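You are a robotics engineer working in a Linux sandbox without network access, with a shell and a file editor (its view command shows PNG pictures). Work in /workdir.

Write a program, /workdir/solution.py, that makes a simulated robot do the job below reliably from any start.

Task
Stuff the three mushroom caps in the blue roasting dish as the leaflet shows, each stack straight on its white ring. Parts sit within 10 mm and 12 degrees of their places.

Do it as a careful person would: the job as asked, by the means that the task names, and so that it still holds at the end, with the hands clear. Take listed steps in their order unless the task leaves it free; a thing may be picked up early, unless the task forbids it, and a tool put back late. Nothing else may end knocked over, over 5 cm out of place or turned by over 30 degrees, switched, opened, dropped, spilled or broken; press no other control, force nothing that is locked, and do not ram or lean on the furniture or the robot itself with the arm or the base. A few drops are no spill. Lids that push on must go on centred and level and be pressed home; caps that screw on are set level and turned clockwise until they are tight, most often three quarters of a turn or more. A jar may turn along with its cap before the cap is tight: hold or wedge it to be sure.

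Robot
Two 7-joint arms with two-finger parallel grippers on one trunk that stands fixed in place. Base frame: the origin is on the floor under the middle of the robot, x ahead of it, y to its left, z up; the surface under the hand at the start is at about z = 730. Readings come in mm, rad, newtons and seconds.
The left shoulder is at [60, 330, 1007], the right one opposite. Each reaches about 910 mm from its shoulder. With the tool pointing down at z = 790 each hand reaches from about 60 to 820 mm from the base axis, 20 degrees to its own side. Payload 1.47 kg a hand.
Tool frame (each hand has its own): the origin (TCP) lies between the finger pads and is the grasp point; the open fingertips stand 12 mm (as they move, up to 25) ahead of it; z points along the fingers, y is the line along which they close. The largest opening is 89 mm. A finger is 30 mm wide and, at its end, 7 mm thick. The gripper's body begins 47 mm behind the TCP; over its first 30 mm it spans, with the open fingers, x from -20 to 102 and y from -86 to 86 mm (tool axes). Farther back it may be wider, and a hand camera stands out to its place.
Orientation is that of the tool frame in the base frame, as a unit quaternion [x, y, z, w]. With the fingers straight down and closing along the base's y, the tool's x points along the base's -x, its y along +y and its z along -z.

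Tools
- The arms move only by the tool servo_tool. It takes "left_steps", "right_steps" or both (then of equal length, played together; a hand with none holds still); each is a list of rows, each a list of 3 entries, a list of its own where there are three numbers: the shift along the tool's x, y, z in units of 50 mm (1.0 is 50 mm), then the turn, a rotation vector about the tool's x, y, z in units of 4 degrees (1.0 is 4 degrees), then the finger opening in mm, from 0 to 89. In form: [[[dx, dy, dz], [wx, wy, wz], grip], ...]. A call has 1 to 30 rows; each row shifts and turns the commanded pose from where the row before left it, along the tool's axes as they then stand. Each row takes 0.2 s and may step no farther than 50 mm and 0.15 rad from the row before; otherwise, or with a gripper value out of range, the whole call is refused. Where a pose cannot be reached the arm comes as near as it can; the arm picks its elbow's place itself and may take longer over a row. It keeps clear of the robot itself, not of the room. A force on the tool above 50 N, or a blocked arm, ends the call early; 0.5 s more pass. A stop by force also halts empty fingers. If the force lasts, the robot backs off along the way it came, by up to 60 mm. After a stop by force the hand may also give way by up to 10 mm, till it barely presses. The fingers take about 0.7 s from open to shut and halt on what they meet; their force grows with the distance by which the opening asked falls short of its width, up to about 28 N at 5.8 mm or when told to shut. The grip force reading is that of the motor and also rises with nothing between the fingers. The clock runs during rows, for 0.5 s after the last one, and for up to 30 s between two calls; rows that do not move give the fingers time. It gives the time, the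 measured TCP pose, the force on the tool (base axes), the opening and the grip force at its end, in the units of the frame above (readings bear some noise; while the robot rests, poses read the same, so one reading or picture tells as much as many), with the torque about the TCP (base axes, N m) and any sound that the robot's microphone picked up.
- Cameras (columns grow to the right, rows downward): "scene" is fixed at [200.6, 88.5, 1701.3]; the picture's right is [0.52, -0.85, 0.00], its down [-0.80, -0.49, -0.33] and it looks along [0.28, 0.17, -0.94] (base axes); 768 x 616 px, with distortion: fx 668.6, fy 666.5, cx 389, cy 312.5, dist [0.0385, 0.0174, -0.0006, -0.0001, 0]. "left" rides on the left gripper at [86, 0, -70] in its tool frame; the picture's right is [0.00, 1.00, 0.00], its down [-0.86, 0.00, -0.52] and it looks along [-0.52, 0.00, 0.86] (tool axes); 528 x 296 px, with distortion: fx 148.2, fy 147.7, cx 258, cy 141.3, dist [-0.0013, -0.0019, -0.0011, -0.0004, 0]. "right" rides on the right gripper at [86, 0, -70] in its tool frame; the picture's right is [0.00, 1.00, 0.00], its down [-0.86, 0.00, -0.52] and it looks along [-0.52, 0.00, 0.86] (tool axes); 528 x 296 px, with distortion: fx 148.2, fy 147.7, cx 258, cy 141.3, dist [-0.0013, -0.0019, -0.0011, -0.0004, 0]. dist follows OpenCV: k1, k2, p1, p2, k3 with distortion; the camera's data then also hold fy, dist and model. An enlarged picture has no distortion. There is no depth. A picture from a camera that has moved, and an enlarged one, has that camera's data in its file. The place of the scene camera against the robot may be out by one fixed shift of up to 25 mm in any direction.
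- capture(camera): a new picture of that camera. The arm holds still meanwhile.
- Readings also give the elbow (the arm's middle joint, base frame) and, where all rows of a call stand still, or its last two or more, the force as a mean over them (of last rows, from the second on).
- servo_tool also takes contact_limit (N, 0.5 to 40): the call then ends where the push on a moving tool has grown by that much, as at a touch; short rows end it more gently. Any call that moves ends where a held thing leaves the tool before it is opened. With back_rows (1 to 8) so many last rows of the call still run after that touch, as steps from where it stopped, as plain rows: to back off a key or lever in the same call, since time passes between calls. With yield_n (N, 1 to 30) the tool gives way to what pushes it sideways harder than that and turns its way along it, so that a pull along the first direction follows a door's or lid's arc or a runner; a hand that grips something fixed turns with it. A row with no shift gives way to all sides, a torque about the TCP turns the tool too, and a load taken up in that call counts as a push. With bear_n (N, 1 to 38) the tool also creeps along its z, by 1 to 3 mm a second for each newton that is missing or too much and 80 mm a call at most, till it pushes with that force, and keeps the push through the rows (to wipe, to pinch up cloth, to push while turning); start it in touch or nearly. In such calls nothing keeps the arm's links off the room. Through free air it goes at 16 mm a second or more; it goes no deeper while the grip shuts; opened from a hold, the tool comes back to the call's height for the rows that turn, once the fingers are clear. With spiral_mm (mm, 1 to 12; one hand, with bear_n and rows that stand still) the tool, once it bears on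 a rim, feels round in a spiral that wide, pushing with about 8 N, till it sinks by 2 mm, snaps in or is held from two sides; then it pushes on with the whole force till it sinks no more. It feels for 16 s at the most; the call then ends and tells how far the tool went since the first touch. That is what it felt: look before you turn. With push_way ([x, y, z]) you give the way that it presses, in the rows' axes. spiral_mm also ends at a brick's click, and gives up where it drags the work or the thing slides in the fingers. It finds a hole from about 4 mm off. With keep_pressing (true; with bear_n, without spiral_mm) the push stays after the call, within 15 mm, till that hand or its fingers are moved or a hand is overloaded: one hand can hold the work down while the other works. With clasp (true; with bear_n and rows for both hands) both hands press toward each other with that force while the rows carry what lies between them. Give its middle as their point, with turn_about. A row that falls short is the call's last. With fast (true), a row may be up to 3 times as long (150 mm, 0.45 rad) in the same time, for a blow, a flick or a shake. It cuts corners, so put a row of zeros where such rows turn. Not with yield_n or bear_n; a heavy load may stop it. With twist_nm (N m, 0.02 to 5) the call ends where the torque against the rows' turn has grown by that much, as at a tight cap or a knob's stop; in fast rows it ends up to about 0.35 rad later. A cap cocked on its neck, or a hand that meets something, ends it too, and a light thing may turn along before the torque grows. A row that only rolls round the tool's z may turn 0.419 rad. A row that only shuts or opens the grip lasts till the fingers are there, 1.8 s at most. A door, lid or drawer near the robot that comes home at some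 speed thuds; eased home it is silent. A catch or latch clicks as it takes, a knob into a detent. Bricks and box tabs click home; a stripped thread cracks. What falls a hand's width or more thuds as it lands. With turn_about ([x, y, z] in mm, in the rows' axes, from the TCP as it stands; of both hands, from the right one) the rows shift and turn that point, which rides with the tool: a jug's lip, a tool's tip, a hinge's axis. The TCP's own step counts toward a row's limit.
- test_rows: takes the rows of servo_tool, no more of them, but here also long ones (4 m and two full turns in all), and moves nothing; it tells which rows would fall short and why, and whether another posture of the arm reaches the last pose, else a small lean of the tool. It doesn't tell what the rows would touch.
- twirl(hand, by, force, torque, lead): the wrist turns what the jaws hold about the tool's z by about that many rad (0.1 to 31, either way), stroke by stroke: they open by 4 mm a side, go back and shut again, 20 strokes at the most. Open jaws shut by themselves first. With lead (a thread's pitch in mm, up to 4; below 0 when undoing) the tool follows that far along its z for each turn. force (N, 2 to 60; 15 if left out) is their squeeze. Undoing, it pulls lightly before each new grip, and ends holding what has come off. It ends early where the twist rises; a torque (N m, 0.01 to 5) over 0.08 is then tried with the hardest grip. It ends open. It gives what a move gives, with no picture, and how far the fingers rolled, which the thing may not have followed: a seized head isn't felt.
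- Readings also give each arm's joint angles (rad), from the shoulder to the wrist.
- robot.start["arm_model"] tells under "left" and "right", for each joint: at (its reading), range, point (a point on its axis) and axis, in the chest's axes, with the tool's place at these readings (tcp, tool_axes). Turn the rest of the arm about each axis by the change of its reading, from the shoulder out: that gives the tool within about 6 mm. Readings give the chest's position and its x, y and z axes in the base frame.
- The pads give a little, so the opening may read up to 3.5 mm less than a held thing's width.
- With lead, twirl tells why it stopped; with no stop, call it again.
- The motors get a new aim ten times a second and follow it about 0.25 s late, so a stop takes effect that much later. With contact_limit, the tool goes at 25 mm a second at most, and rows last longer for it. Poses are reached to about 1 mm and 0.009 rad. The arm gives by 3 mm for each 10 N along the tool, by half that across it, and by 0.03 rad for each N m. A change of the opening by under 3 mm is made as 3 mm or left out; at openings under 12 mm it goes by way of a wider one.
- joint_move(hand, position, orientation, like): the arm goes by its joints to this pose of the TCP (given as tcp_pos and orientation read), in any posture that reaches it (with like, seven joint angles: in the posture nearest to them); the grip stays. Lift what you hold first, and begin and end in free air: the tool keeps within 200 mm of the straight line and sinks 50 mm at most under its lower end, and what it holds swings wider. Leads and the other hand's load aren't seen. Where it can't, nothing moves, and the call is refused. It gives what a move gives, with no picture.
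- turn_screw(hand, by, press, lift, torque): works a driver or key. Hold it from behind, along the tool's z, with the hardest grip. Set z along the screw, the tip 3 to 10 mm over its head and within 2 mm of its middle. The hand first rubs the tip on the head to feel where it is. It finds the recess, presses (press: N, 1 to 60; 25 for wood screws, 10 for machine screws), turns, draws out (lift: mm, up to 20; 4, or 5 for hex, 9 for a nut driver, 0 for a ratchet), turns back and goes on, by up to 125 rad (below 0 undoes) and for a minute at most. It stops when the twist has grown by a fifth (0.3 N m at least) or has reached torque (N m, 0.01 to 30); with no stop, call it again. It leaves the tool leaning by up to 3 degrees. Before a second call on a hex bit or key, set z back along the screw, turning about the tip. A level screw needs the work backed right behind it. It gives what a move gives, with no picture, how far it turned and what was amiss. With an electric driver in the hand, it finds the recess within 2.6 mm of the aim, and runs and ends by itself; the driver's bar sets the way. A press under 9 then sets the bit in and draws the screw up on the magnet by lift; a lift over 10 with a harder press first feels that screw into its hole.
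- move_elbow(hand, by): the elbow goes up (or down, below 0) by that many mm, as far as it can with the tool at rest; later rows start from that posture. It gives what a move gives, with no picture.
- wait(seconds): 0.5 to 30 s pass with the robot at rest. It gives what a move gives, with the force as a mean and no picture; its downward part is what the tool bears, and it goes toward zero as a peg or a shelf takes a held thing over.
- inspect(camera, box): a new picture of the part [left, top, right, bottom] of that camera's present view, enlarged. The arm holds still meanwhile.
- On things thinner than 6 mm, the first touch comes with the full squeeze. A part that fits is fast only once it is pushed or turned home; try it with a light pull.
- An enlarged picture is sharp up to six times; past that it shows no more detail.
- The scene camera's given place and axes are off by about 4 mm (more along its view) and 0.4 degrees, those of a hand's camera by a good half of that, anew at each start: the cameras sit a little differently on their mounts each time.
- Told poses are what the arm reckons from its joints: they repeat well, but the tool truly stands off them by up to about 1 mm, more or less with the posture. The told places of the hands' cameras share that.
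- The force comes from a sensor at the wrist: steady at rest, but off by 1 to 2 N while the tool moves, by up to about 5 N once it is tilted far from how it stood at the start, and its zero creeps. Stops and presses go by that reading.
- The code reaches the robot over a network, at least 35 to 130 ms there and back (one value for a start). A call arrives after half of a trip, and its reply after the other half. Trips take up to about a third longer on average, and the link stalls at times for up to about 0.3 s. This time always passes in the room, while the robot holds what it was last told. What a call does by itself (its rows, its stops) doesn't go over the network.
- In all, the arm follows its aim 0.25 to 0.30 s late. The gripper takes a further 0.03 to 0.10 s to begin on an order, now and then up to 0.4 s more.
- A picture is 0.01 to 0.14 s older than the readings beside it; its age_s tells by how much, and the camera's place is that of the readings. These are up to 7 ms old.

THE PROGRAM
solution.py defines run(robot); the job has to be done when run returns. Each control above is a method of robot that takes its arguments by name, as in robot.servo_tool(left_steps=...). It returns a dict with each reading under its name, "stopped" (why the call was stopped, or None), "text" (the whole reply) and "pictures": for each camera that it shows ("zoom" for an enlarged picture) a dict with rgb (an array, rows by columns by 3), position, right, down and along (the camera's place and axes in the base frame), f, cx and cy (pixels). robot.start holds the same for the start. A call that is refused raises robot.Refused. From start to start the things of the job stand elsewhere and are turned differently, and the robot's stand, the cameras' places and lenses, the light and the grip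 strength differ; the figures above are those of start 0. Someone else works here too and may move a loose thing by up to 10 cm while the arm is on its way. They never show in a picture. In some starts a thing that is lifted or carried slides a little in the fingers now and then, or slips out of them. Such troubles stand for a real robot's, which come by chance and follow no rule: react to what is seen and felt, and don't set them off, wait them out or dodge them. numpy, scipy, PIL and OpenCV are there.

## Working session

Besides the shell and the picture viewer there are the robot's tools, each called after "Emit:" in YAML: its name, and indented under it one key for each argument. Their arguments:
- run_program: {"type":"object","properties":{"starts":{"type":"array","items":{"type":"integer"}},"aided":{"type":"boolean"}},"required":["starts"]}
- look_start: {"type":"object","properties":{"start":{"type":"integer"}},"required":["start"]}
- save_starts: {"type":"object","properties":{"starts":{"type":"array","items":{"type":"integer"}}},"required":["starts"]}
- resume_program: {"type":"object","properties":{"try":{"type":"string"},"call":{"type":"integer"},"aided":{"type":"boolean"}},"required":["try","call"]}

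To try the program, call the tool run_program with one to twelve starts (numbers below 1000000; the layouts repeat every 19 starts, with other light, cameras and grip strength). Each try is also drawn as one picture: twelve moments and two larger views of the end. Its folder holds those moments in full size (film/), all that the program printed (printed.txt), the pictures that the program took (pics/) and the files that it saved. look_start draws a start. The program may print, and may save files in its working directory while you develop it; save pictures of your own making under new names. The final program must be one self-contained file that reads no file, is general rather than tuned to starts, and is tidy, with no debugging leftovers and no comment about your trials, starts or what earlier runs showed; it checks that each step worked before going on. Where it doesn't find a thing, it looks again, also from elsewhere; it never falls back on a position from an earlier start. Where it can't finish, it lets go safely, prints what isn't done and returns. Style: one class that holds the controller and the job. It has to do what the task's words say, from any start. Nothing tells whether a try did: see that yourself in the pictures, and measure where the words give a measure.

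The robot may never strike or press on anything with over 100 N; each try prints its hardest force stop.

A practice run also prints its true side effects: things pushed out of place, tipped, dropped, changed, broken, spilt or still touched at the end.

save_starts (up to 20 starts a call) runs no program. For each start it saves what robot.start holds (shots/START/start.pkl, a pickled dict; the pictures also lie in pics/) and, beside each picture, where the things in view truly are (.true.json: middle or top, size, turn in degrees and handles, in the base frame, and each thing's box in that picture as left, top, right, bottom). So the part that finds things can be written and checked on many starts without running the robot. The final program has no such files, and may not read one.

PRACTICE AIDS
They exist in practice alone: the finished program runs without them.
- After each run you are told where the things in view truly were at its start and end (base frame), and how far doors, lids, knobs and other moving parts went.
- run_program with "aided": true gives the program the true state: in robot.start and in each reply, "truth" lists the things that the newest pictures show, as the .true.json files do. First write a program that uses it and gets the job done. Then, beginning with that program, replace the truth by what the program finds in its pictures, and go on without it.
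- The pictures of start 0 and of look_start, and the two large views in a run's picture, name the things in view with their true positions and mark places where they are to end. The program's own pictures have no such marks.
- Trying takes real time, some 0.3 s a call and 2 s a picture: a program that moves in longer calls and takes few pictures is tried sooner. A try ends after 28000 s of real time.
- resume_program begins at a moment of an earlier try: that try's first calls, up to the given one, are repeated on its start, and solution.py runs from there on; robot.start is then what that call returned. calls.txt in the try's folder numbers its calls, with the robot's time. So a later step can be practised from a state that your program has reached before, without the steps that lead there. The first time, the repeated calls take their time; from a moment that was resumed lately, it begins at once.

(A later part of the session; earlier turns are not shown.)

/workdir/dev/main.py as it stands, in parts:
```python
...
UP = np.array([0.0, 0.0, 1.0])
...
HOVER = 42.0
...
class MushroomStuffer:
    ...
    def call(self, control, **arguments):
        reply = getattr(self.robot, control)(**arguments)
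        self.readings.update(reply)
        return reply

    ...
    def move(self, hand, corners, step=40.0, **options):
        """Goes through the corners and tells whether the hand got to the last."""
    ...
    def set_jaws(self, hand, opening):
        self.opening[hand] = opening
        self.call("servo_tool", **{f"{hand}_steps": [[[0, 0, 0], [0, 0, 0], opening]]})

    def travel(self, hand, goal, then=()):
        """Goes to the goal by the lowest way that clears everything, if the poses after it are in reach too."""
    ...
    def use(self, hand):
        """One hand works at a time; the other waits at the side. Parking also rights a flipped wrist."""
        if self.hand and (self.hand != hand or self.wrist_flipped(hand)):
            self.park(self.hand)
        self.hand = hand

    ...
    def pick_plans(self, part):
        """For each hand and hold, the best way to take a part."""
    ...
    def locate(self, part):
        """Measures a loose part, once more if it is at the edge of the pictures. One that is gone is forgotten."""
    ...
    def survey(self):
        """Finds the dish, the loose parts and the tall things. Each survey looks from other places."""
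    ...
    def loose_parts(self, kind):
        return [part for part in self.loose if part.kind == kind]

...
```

View /tmp/z307.png

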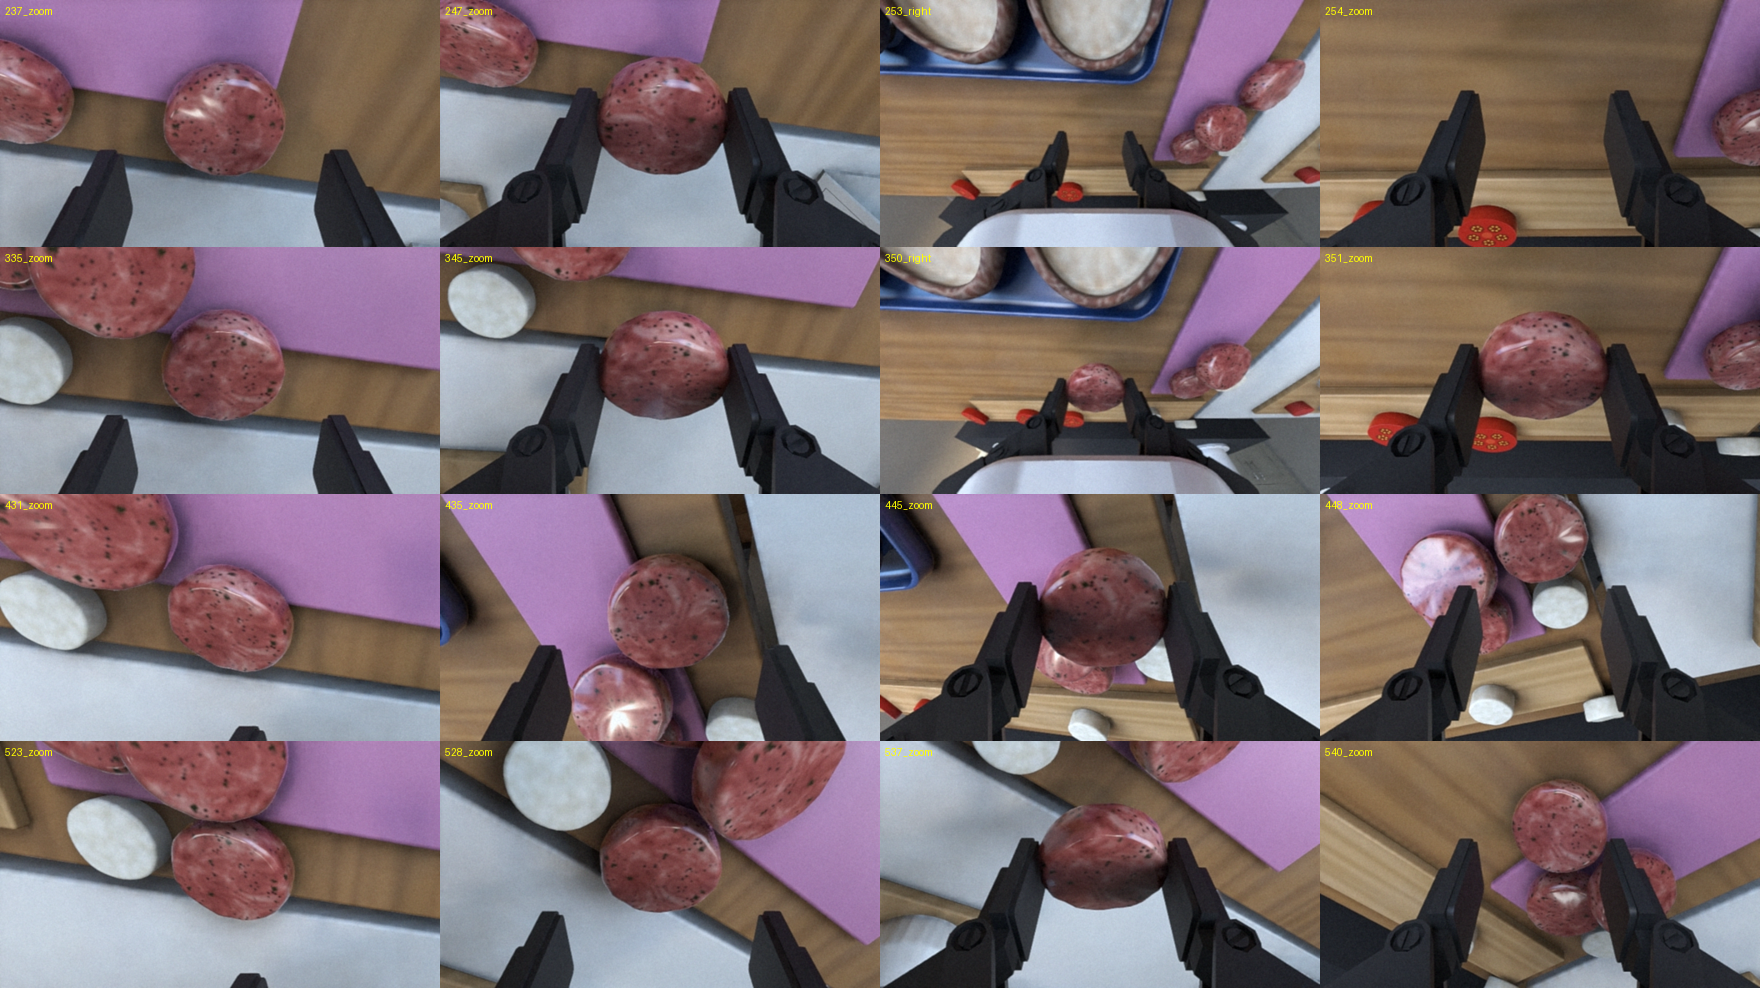

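```bash
cd /workdir; python3 - <<'E'
import glob,re,collections
import numpy as np
rows=[]
for f in sorted(glob.glob('runs/0[23]*/log.txt')):
    run=f.split('/')[1]; kind=None; force=None; 
    for l in open(f):
        m=re.search(r'> stack_one (\w+)',l)
        if m: kind=m.group(1); force=None; slipped=False; held=False; pb=False
        m=re.search(r'jaws (\d+) ([\d.]+) force ([\d.]+)',l)
        if m and kind:
            F=float(m.group(3))
            if not held: force=F; op=int(m.group(1))
            elif F<0.35: slipped=True
        if 'check_hold' in l: held=True
        if '> put_back' in l: pb=True
        if '< stack_one' in l and kind and held: rows.append((run,kind,force,slipped,pb)); kind=None
for k in ('cap','patty','tomato','cheese'):
    R=[r for r in rows if r[1]==k]; F=np.array([r[2] for r in R]); S=np.array([r[3] for r in R])
    q=np.quantile(F,[0,.25,.5,.75,1])
    print(k,len(R),'slips',S.sum(),'putbacks',sum(r[4] for r in R),'force quartiles',q.round(2),'slips per quartile',[int(S[(F>=a)&(F<=b)].sum()) for a,b in zip(q,q[1:])])
c=collections.Counter(r[0] for r in rows if r[3]); print(len(set(r[0] for r in rows)),'runs; slips per run',sorted(c.values(),reverse=True))
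print([(r[0],r[1]) for r in rows if r[4]])
E
```

```text
cap 271 slips 16 putbacks 6 force quartiles [ 4.05  8.43  9.2   9.76 14.  ] slips per quartile [4, 1, 7, 4]
patty 268 slips 27 putbacks 11 force quartiles [0.35 1.08 1.3  1.58 3.08] slips per quartile [17, 2, 5, 4]
tomato 248 slips 9 putbacks 0 force quartiles [0.75 1.15 1.33 1.5  2.62] slips per quartile [4, 4, 2, 1]
cheese 239 slips 3 putbacks 2 force quartiles [ 3.17  4.53  4.97  5.38 12.77] slips per quartile [2, 0, 0, 1]
84 runs; slips per run [4, 4, 3, 3, 3, 3, 2, 2, 2, 2, 2, 1, 1, 1, 1, 1, 1, 1, 1, 1, 1, 1, 1, 1, 1, 1, 1, 1, 1, 1, 1, 1, 1, 1, 1, 1]
[('022_start152', 'cap'), ('022_start152', 'patty'), ('022_start154', 'cap'), ('022_start167', 'patty'), ('024_start133', 'cheese'), ('024_start152', 'cap'), ('024_start152', 'cap'), ('024_start152', 'cap'), ('024_start152', 'patty'), ('024_start203', 'cap'), ('024_start205', 'cheese'), ('025_start143', 'patty'), ('025_start146', 'patty'), ('025_start203', 'patty'), ('025_start203', 'patty'), ('025_start204', 'patty'), ('025_start222', 'patty'), ('025_start223', 'patty'), ('025_start241', 'patty')]
```

```bash
cd /workdir; cat > dev/slips.py <<'E'
import glob,re,collections,sys
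import numpy as np
rows=[]
for f in sorted(sum([glob.glob(f'runs/{p}/log.txt') for p in sys.argv[1:]],[])):
    run=f.split('/')[1]; kind=None; force=None; 
    for l in open(f):
        m=re.search(r'> stack_one (\w+)',l)
        if m: kind=m.group(1); force=None; slipped=False; held=False; pb=False; tilt=0; hold=''; n=l.split()[0]; tries=[]
        m=re.search(r'fit pick .* tt (\d+)',l)
        if m: tilt=int(m.group(1))
        m=re.search(r"< pick \('(\w+)', 'cost ([\d.]+)', array\((.*?)\), array\((.*?)\)",l)
        if m: hold=m.group(3)
        m=re.search(r'jaws (\d+) ([\d.]+) force ([\d.]+)',l)
        if m and kind:
            F=float(m.group(3))
            if not held: force=F; op=int(m.group(1)); w=float(m.group(2)); tries.append((op,w,F))
            elif F<0.35: slipped=True
        if 'check_hold' in l: held=True
        if '> put_back' in l: pb=True
        if '< stack_one' in l and kind and held: rows.append((run,n,kind,force,slipped,pb,tries,tilt,hold)); kind=None
for k in ('patty','tomato'):
    R=[r for r in rows if r[2]==k]
    for a,b in zip((0,.6,.8,.9,1,1.1,1.3,1.6),(.6,.8,.9,1,1.1,1.3,1.6,9)):
        Q=[r for r in R if a<=r[3]<b]; print(k,a,b,len(Q),sum(r[4] for r in Q))
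    for r in sorted(R,key=lambda r:r[3]):
        if r[4]: print('  ',r[:2],r[6],'tilt',r[7],r[8])
    print(collections.Counter(r[6][-1][0] for r in R))
    for op in sorted(set(r[6][-1][0] for r in R)):
        Q=[r for r in R if r[6][-1][0]==op]; print(op,len(Q),'slips',sum(r[4] for r in Q),np.quantile([r[3] for r in Q],[0,.1,.5,.9,1]).round(2))
E
python3 dev/slips.py '0[23]*'; cat dev/inject.py | head -40
```

```text
patty 0 0.6 3 3
patty 0.6 0.8 6 4
patty 0.8 0.9 16 1
patty 0.9 1 19 3
patty 1 1.1 24 6
patty 1.1 1.3 65 2
patty 1.3 1.6 69 5
patty 1.6 9 66 3
   ('024_start203', '589') [(54, 54.1, 0.03), (53, 53.2, 0.57), (52, 52.4, 0.35)] tilt 0 
   ('022_start152', '380') [(55, 55.2, 0.12), (54, 53.9, 0.22), (53, 53.3, 0.42)] tilt 21 
   ('024_start203', '547') [(54, 54.4, 0.42), (53, 53.2, 0.05), (52, 52.4, 0.53)] tilt 0 
   ('021_start147', '252') [(55, 55.2, 0.73)] tilt 0 
   ('024_start203', '629') [(53, 53.2, 0.4), (52, 52.0, 0.75)] tilt 0 
   ('021_start143', '297') [(55, 55.2, 0.62), (54, 54.0, 0.53), (53, 53.2, 0.77)] tilt 0 
   ('020_start125', '292') [(55, 55.3, 0.78)] tilt 0 
   ('021_start129', '387') [(55, 55.2, 0.8)] tilt 0 
   ('021_start146', '352') [(55, 55.1, 0.57), (54, 54.8, 0.97)] tilt 0 [-7. ,  0. , 23.5]
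   ('031_start249', '315') [(55, 55.7, 0.97)] tilt 0 [-0.,  0., 18.]
   ('024_start204', '404') [(54, 54.1, 0.98)] tilt 0 
   ('033_start283', '249') [(55, 55.6, 1.0)] tilt 0 [-0.,  0., 18.]
   ('027_start144', '355') [(55, 55.1, 1.02)] tilt 10 
   ('020_start128', '286') [(55, 55.5, 1.05)] tilt 0 [-7. ,  0. , 20.7]
   ('021_start144', '254') [(55, 55.5, 1.05)] tilt 0 
   ('025_start144', '301') [(55, 55.5, 1.05)] tilt 0 [-8.5,  0. , 18.5]
   ('027_start144', '389') [(55, 55.5, 1.07)] tilt 0 
   ('020_start117', '226') [(55, 55.7, 1.12)] tilt 0 
   ('027_start144', '260') [(55, 55.5, 1.15)] tilt 0 [-4.4,  0. , 18. ]
   ('022_start154', '500') [(55, 55.7, 1.35)] tilt 0 [-0.,  0., 18.]
   ('033_start267', '361') [(55, 55.7, 1.4)] tilt 0 [-4.4,  0. , 18. ]
   ('027_start146', '447') [(55, 55.1, 1.43)] tilt 0 [-0.,  0., 18.]
   ('021_start144', '327') [(55, 54.7, 0.3), (54, 54.0, 0.67), (53, 53.6, 1.45)] tilt 0 
   ('033_start282', '420') [(55, 55.5, 1.58)] tilt 0 
   ('028_start220', '208') [(55, 55.8, 1.67)] tilt 0 [-0.,  0., 18.]
   ('027_start144', '477') [(54, 54.7, 2.12)] tilt 0 [-8.5,  0. , 18. ]
   ('022_start167', '398') [(54, 54.8, 2.2)] tilt 0 [-4.4,  0. , 19.8]
Counter({55: 237, 54: 24, 53: 4, 52: 3})
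52 3 slips 3 [0.35 0.39 0.53 0.71 0.75]
53 4 slips 3 [0.42 0.52 0.81 1.27 1.45]
54 24 slips 4 [0.88 1.03 1.84 2.22 2.55]
55 237 slips 17 [0.73 0.93 1.27 1.72 3.08]
tomato 0 0.6 0 0
tomato 0.6 0.8 4 0
tomato 0.8 0.9 5 0
tomato 0.9 1 20 0
tomato 1 1.1 17 1
tomato 1.1 1.3 62 5
tomato 1.3 1.6 95 3
tomato 1.6 9 45 0
   ('021_start144', '418') [(48, 48.3, 1.03)] tilt 0 [-0. ,  0. , 19.2]
   ('033_start282', '584') [(48, 48.5, 1.1)] tilt 0 [ 4.4,  0. , 21. ]
   ('031_start253', '493') [(48, 48.4, 1.15)] tilt 0 [-4.4,  0. , 21. ]
   ('033_start283', '480') [(48, 48.4, 1.15)] tilt 0 
   ('027_start204', '450') [(48, 48.3, 1.2)] tilt 0 [-4.4,  0. , 21. ]
   ('031_start247', '477') [(48, 48.4, 1.2)] tilt 22 [ 8.5,  0. , 21.3]
   ('020_start117', '408') [(48, 48.7, 1.42)] tilt 0 
   ('033_start282', '509') [(48, 48.1, 1.45)] tilt 0 
   ('033_start280', '448') [(48, 49.0, 1.52)] tilt 0 [-0. ,  0. , 19.2]
Counter({48: 241, 47: 7})
47 7 slips 0 [1.   1.3  1.55 1.77 1.87]
48 241 slips 9 [0.75 0.98 1.32 1.7  2.62]


class Faulty(Dev):
    def __init__(s, robot):
        super().__init__(robot)
        s.rng = np.random.default_rng(int(abs(robot.start['left_tcp_pos'][0] * 10) + robot.start['pictures']['scene']['rgb'].sum()) % 100000)
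        s.count = {}
        s.off = {k: s.rng.integers(1, 4) for k in LAYERS}
        s.shake = (LAYERS[s.rng.integers(4)], s.rng.integers(1, 9))
        s.log('FAULTS', s.off, s.shake)
    def deliver(s, plan, part, seat):
        n = s.count[part.kind] = s.count.get(part.kind, 0) + 1
        s.bias = np.zeros(3)
        if s.off.get(part.kind) == n:
            a = s.rng.uniform(0, 7); s.bias = np.r_[np.cos(a), np.sin(a), 0] * s.rng.uniform(9, 15); s.log('FAULT off', s.bias)
        return super().deliver(plan, part, seat)
    def pick(s, part, seat):
        r = super().pick(part, seat)
        if r and s.shake == (part.kind, s.count.get(part.kind, 0) + 1):
            a = s.rng.uniform(0, 7); d = np.r_[np.cos(a), np.sin(a), 0] * s.rng.uniform(15, 45); s.log('FAULT dish', d)
            s.dish.centre = s.dish.centre + d
            for seat in s.seats:
                s.shift_seat(seat, seat.centre + d); seat.known = True
        return r
    def seat_shift(s, hand, target):
        r = super().seat_shift(hand, target)
        return r if r is None else r + s.bias
Dev = Faulty
```

```bash
cd /workdir; ls dev; ls runs | head -60 | tr '\n' ' '; echo; for r in $(ls runs | awk -F_ '!s[$1]++' | head -22); do echo "$r: $(grep -o '"patty".*openings=([0-9, ]*)\|openings=([0-9, ]*)' runs/$r/solution.py | sed -n 2p) | $(head -c 200 runs/$r/printed.txt | tr '\n' ' ')"; done
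```

```text
base.py
capfit.py
capfit2.py
capfit3.pkl
capfit3.py
capmove.py
closes.py
col.py
data.py
e1.py
e2.py
e3.py
ed.py
exp_cap.py
exp_far.py
exp_flip.py
exp_grip.py
exp_resume.py
exp_rim.py
fits.py
grips.py
inject.py
j6.py
main.py
main_020.py
main_021.py
main_022.py
main_024.py
main_025.py
main_027.py
main_031.py
main_033.py
measure.py
mk.sh
mount.pkl
patties.py
qs.py
redstat.py
replay.py
show.py
slips.py
summ.py
t1.py
t2.py
t204.png
t204.py
t204b.py
t220.png
t220.py
t247.png
t3.py
t4.py
t5.py
t6.py
t7.py
t8.py
tile.py
vis.py
wrap.py
001_start0 003_start0 004_start0 005_start10 005_start26 006_start1 006_start19 006_start21 006_start23 006_start27 006_start3 006_start5 006_start6 006_start9 007_start0 008_start0 009_start0 009_start1 009_start5 009_start6 010_start0 010_start1 011_start0 012_start0 013_start0 014_start0 015_start0 015_start5 016_start0 017_start0 017_start1 018_start0 018_start1 018_start10 018_start5 019_start0 019_start2 019_start4 019_start7 020_start116 020_start117 020_start118 020_start120 020_start121 020_start122 020_start125 020_start127 020_start128 020_start131 021_start123 021_start126 021_start129 021_start130 021_start132 021_start133 021_start134 021_start138 021_start143 021_start144 021_start146 
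001_start0:  | dict_keys(['stopped', 'text', 'time', 'left_tcp_pos', 'left_orientation', 'left_wrist_force', 'left_torque', 'left_grip_width', 'left_gripper_force', 'left_joint angles', 'left_elbow', 'right_tcp_pos'
003_start0:  | dict_keys(['stopped', 'text', 'time', 'left_tcp_pos', 'left_orientation', 'left_wrist_force', 'left_torque', 'left_grip_width', 'left_gripper_force', 'left_joint angles', 'left_elbow', 'right_tcp_pos'
004_start0:  |  t 5.3 [435.1, 202.2, 850.5] [0.708, -0.706, -0.002, 0.001] F [0.1, 0.1, 0.0] w 34.0 0.0 None down t 9.1 [435.6, 202.2, 773.7] [-0.706, 0.708, -0.003, 0.002] F [-0.2, -0.5, -0.5] w 34.0 0.0 None jaw 2
005_start10:  | park t 4.8 [230.9, 600.1, 999.7] [0.0, 1.0, 0.001, 0.0] F [0.0, 0.1, -0.2] w 88.8 0.0 None [0.775, -1.592, -0.829, 2.307, -1.035, 2.112, -3.058] [-123.0, 563.0, 1037.2] park t 9.4 [231.3, -599.5, 1000
006_start1:  | park t 4.8 [252.2, 568.9, 1021.4] [-0.705, 0.71, -0.001, 0.0] F [0.4, -0.1, 0.3] w 89.0 0.0 None [-0.407, -0.646, -0.377, 2.412, -0.227, 1.347, -2.239] [-73.8, 293.0, 1270.0] park t 8.8 [249.5, -571.1
007_start0:  |  t 7.5 [480.7, 136.7, 1177.6] [-0.183, 0.963, 0.141, -0.141] F [0.1, -0.7, 0.1] w 88.8 0.1 None  t 11.0 [559.9, 99.8, 1249.4] [0.0, 0.793, -0.001, 0.609] F [0.8, -0.4, -0.5] w 88.8 0.0 None {'stopped'
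008_start0:  | start t 51.2 [547.0, -79.9, 769.2] [0.0, 1.0, 0.0, 0.001] F [0.0, -0.4, 0.3] w 55.1 0.1 None [([465.0, -48.0, 747.0], 0, [738.0, 757.0]), ([547.0, -80.0, 747.0], 0, [738.0, 757.0]), ([644.0, -41.0, 74
009_start0:  | lamb rel 161 |58.5: 58.1/0.0 58.1/0.1 |55.3: 55.5/1.6 55.5/1.7 |52.1: 52.5/1.0! 52.5/1.5 |48.9: 50.3/0.0! 50.3/0.1 ^ 50.3/0.1! 50.3/0.0 50.3/0.0 dz-34 toma rel 144 |53.5: 54.0/0.0 54.0/0.0 |50.3: 50.3
010_start0:  | 
011_start0:  | 
012_start0:  | 
013_start0:  | 
014_start0:  | 
015_start0:  | 
016_start0:  | 
017_start0: openings=(70, 56, 61) | Not done: stack 1 lacks its tomato, cheese. Not done: stack 2 lacks its tomato, cheese. Not done: stack 3 lacks its patty, tomato, cheese. 
018_start0: openings=(70, 56, 61) | 
019_start0: openings=(70, 56, 61) | 55 [464. -48.] 1.2 !0.1 0.1 0.1 0.1 0.1 0.1 0.0 0.2 0.1 0.1 0.0 0.0 0.1 0.1 0.1 0.1 0.1 54 [548. -80.] !2.1 !2.5 1.8 !2.8 !2.1 2.6 1.3 2.2 3.0 2.3 2.9 2.0 2.8 1.8 2.4 1.6 2.2 2.9 
020_start116: openings=(70, 55, 61) | 
021_start123: openings=(70, 55, 61) | 
022_start152: openings=(70, 55, 61) | 
023_start152: openings=(70, 55, 61) | left 4.7 [ 0.  0. -1.] 180.0 True True every row is in reach left 4.8 [-0.2  0.  -1. ] 180.0 True True every row is in reach left 5.3 [-0.3  0.  -0.9] 180.0 True True every row is in reach left 6.8 [ 
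```

```bash
cd /workdir; for r in runs/009_* runs/019_*; do echo == $r; cat $r/printed.txt | cut -c1-330; done; cat dev/exp_grip.py; cat dev/patties.py dev/grips.py | head -60
```

```text
== runs/009_start0
lamb rel 161 |58.5: 58.1/0.0 58.1/0.1 |55.3: 55.5/1.6 55.5/1.7 |52.1: 52.5/1.0! 52.5/1.5 |48.9: 50.3/0.0! 50.3/0.1 ^ 50.3/0.1! 50.3/0.0 50.3/0.0 dz-34
toma rel 144 |53.5: 54.0/0.0 54.0/0.0 |50.3: 50.3/0.1 50.3/0.1 |47.1: 46.2/2.4 46.2/2.6 ^ 46.2/1.5 46.2/1.8 46.2/2.1 dz-1
lamb rel  62 |58.5: 58.5/0.2 58.5/0.0 |55.3: 55.9/0.6 55.9/0.9 |52.1: 53.3/1.0! 53.3/1.2 |48.9: 47.4/21.3 49.2/2.3 ^ 49.2/2.0 49.2/1.4 49.2/2.0 dz0
lamb rel 116 |58.5: 58.8/0.1 58.8/0.0 |55.3: 55.1/1.0 55.1/0.9 |52.1: 53.3/4.7 53.3/4.5 ^ 53.3/4.4 53.3/4.6 53.3/4.8 dz-2
toma rel 150 |53.5: 54.0/0.0 54.0/0.3 |50.3: 50.3/1.0 50.0/0.2 |47.1: 50.0/0.2! 46.6/1.2 |43.9: 48.5/10.9! 45.1/2.6 ^ 44.8/2.5 44.8/2.0 44.8/2.7 dz-0
== runs/009_start1
lamb rel 146 |58.5: 57.9/0.0 57.9/0.0 |55.3: 55.7/1.5 55.7/2.0 |52.1: 53.1/4.0! 52.8/2.6 ^ 52.8/2.8 52.8/2.2 52.8/2.3 dz0
toma rel  20 |53.5: 54.1/0.2 54.1/0.0 |50.3: 50.6/1.0 50.6/0.6 |47.1: 46.7/3.0 46.7/2.2 |43.9: 46.1/0.6 45.1/3.1 ^ 45.1/1.9 45.1/2.8 45.1/2.1 dz-1
lamb rel  86 |58.5: 58.2/0.1 58.2/0.1 |55.3: 50.9/12.8 55.7/0.1 |52.1: 52.8/3.9 52.8/3.0 ^ 52.8/4.0 52.8/3.4 52.8/3.5 dz-1
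toma rel  47 |53.5: 53.8/0.1 53.8/0.0 |50.3: 50.9/0.9 50.9/0.6 |47.1: 49.6/0.0! 48.6/7.3 ^ 47.4/0.1! 47.4/0.0 47.4/0.0 dz-35
lamb rel  31 |58.5: 58.2/0.1 58.2/0.0 |55.3: 54.1/20.2 56.0/0.1 |52.1: 52.8/2.1! 52.8/2.1 |48.9: 50.9/6.1 50.9/6.4 ^ 50.9/6.7 50.9/5.8 50.9/6.4 dz-1
toma rel 134 |53.5: 52.8/0.1 52.8/0.1 |50.3: 50.6/0.7 49.9/0.2 |47.1: 49.6/0.0! 46.7/1.8 |43.9: 43.5/12.2 44.8/2.9 ^ 44.5/2.9 44.5/3.1 44.5/3.2 dz-0
== runs/009_start5
lamb rel 162 |58.5: 58.1/0.0 58.1/0.0 |55.3: 55.8/1.5 55.8/1.0 |52.1: 53.8/4.9 53.8/5.1 ^ 53.8/5.2 53.8/4.5 53.8/4.8 dz-1
toma rel  80 |53.5: 52.6/0.0 52.6/0.1 |50.3: 50.3/0.6 50.3/0.6 |47.1: 48.0/1.6 48.0/1.2 |43.9: 45.2/2.8 45.2/2.6 ^ 45.2/2.9 45.2/2.6 45.2/2.9 dz-1
lamb rel  92 |58.5: 58.1/0.0 58.1/0.0 |55.3: 56.2/1.2 56.2/1.9 |52.1: 53.8/5.2 53.8/4.9 ^ 53.8/4.7 53.8/5.1 53.8/4.5 dz-2
lamb rel  22 |58.5: 58.5/0.1 58.5/0.0 |55.3: 56.2/1.3 56.2/1.4 |52.1: 53.8/5.0 53.8/4.4 ^ 53.8/4.7 53.8/5.0 53.8/4.6 dz-1
toma rel 110 |53.5: 53.0/0.1 53.0/0.1 |50.3: 50.7/0.7 50.7/0.5 |47.1: 47.6/2.3 47.6/1.5 |43.9: 46.0/3.5 45.6/3.6 ^ 45.6/2.7 45.6/2.8 45.6/2.8 dz-1
== runs/009_start6
lamb rel 159 |58.5: 58.0/0.1 58.0/0.0 |55.3: 55.6/1.3 55.6/1.3 |52.1: 53.1/3.2! 52.7/1.7 |48.9: 50.8/6.1 50.8/7.0 ^ 50.8/6.5 50.8/6.4 50.8/6.7 dz0
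toma rel  61 |53.5: 54.0/0.0 54.0/0.0 |50.3: 50.4/0.4 50.0/0.3 |47.1: 48.3/3.6! 47.7/0.9 |43.9: 44.7/0.9! 44.7/1.2 ^ 44.7/1.5 44.7/1.4 44.7/0.9 dz1
lamb rel  89 |58.5: 58.0/0.0 58.0/0.0 |55.3: 56.1/1.1 56.1/1.1 |52.1: 54.0/0.0 52.1/2.2 |48.9: 50.8/6.3 50.8/6.2 ^ 50.8/5.9 50.8/6.2 50.8/5.4 dz-1
toma rel 175 |53.5: 53.5/0.0 53.5/0.0 |50.3: 48.7/0.8 48.7/1.2 |47.1: 46.8/2.0 46.8/2.0 |43.9: 46.8/7.4! 43.7/3.8 ^ 43.3/4.0 43.3/3.8 43.3/3.3 dz-1
toma rel 150 |53.5: 53.5/0.1 53.5/0.2 |50.3: 48.3/19.1 50.0/0.9 |47.1: 48.1/1.6! 47.7/1.3 |43.9: 45.1/3.3! 44.7/1.4 ^ 44.7/1.7 44.7/1.5 44.7/2.3 dz-0
== runs/019_start0
55 [464. -48.] 1.2 !0.1 0.1 0.1 0.1 0.1 0.1 0.0 0.2 0.1 0.1 0.0 0.0 0.1 0.1 0.1 0.1 0.1
54 [548. -80.] !2.1 !2.5 1.8 !2.8 !2.1 2.6 1.3 2.2 3.0 2.3 2.9 2.0 2.8 1.8 2.4 1.6 2.2 2.9
== runs/019_start2
55 [ 414. -298.] 0.8 !0.3 0.1 0.2 0.2 0.5 0.3 0.2 0.1 0.1 0.1 0.1 0.1 0.1 0.1 0.1 0.1 0.1
54 [ 529. -280.] 1.4 !2.5 !1.8 1.8 0.1 0.1 0.0 0.1 0.1 0.1 0.1 0.0 0.1 0.1 0.1 0.1 0.0 0.1
== runs/019_start4
55 [ 510. -149.] 1.9 !0.2 0.3 0.2 0.2 0.1 0.1 0.1 0.1 0.1 0.1 0.2 0.0 0.1 !0.1 0.1 0.1 0.0
54 [600. -93.] 1.9 1.8 2.6 2.2 2.1 !3.1 2.0 2.5 2.8 2.2 2.3 2.4 1.6 2.3 2.9 2.4 2.0 !1.8
== runs/019_start7
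55 [ 465. -143.] 1.1 !0.1 0.0 !0.1 0.1 0.1 0.0 0.0 0.0 0.1 0.1 0.1 0.1 0.1 0.0 0.1 0.1 0.1
54 [559. -95.] 2.2 1.8 !2.0 2.2 !1.9 !1.9 !1.8 !1.9 1.1 1.4 0.7 !1.6 1.2 !0.8 0.6 0.5 0.8 0.7


class Exp(Dev):
    def stack_all(s):
        s.survey()
        for part, g in zip(sorted(s.loose_parts('patty'), key=lambda p: p.centre[0])[:2], (55, 54)):
            f = s.locate('patty', part.centre); part.centre, part.normal = f.centre, f.normal
            plan = min(s.pick_plans(part), key=lambda p: p.cost); h = plan.hand; p, R = plan.pose
            s.use(h); s.travel(h, (p + HOVER * UP, R)); s.set_jaws(h, 70); s.move(h, [(p, R)], step=5.0, contact_limit=3.0)
            out = []
            for i in range(18):
                t = s.readings['time']; s.set_jaws(h, g); d = s.readings['time'] - t; F = [s.readings[h + '_gripper_force']]
                for k in range(3): s.call('wait', seconds=0.5); F.append(s.readings[h + '_gripper_force'])
                out.append(('!' if d > 1.25 or max(F) > 5 else '') + '%.1f' % np.mean(F[-2:]))
                s.set_jaws(h, 70)
            print(g, part.centre.round()[:2], ' '.join(out))
            s.move(h, [(p + HOVER * UP, R)], step=8.0)
        s.seats = []
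Dev = Exp
import sys,glob,re
for pat in sys.argv[1:]:
  for f in sorted(glob.glob(f'/workdir/runs/{pat}/log.txt')):
    cur=None; out=[]
    for l in open(f):
        t=re.sub(r'\s+',' ',l)
        if '> stack_one patty' in t: cur=''
        elif '> stack_one' in t: cur=None
        if cur is None: continue
        g=re.search(r'jaws (\d+) ([\d.]+) force ([\d.]+)',t)
        if g: cur+=f' {g[1]}:{float(g[3]):.1f}'
        if 'left the tool' in t: cur+=' L'
        g=re.search(r"< pick \(.*array\(\[ ?([-\d.]+) ?,.*?\]\), 'yaw",t)
        if g and abs(float(g[1]))>0: cur+=' p'+g[1]
        if '< pick None' in t: cur+=' MISS'
        if '< deliver False' in t: cur+=' LOST'
        if '< stack_one' in t: out.append(cur); cur=None
    print(f.split('/')[3],'|'.join(out))
import sys,glob,re
for f in sorted(glob.glob(f'/workdir/runs/{sys.argv[1]}/log.txt')):
    L=open(f).read().split('\n'); M={int(l.split()[0]):l for l in open(f.replace('log.txt','moves.txt')) if l[0].isdigit()}
    kind=None; start=None
    for l in L:
        if '> stack_one' in l: kind=l.split()[4]
        if '> pick' in l: start=int(l.split()[0]); hold=''
        if '< pick' in l: hold=re.sub(r'\s+|array','',l.split('< pick')[1].split('cpu')[0])[-32:]
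        if kind==sys.argv[2] and ('< pick None' in l or '< deliver' in l):
            n=int(l.split()[0]); s=''; last=None
            for k in range(start,n+1):
                if k in M and ('servo' in M[k] or 'wait' in M[k]):
                    a,w,g=re.search(r' w (\S+) (\S+) (\S+)',M[k]).groups()
                    if int(a)>=int(sys.argv[3]): continue
                    if a!=last: s+=f' |{a}:'; last=a
                    s+=' '+('' if 'wait' in M[k] else 'm')+g+('' if abs(float(w)-int(a))<.7 else f'({w})')
            print(f.split('/')[3][2:],n,'OK ' if 'True' in l else 'BAD',s[:170])
```

```bash
cd /workdir/dev; cat > exp_dent.py <<'E'


class Exp(Dev):
    def stack_all(s):
        s.survey()
        x = [t for t in s.robot.start['truth'] if t['name'] == 'roasting dish'][0]['centre']
        g = {638: 54, 695: 53, 579: 52, 581: 50, 691: 46, 533: 35}[min((638, 695, 579, 581, 691, 533), key=lambda v: abs(v - x[0]))]
        for part in s.loose_parts('patty'):
            s.locate(part)
            plan = min(s.pick_plans(part), key=lambda p: p.cost); h = plan.hand; p, R = plan.pose
            s.use(h); s.travel(h, (p + HOVER * part.normal, R)); s.set_jaws(h, 70); s.move(h, [(p, R)], step=4.0, contact_limit=3.0)
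            t = s.readings['time']; s.set_jaws(h, g); out = ['%.1fs' % (s.readings['time'] - t)]
            show = lambda: out.append('%.1f/%.1f%s' % (s.readings[h + '_grip_width'], s.readings[h + '_gripper_force'], 'L' if s.readings['stopped'] else ''))
            show()
            for k in range(4): s.call('wait', seconds=0.5); show()
            out.append('^'); s.move(h, [(p + 20 * UP, R)], step=6.0); show()
            for k in range(4): s.call('wait', seconds=3); show()
            s.move(h, [(p + UP, R)], step=4.0); s.set_jaws(h, 70)
            s.move(h, [(p + HOVER * UP, R)], step=8.0)
            print(g, ' '.join(out), [(t.get('size')) for t in s.readings['truth'] if t['name'] == 'lamb patty'][:1])
        s.seats = []; s.dish = None
        return True
Dev = Exp
E
cat main.py wrap.py exp_dent.py > ../solution.py; python3 -m py_compile ../solution.py
```

```text
(no output)
```

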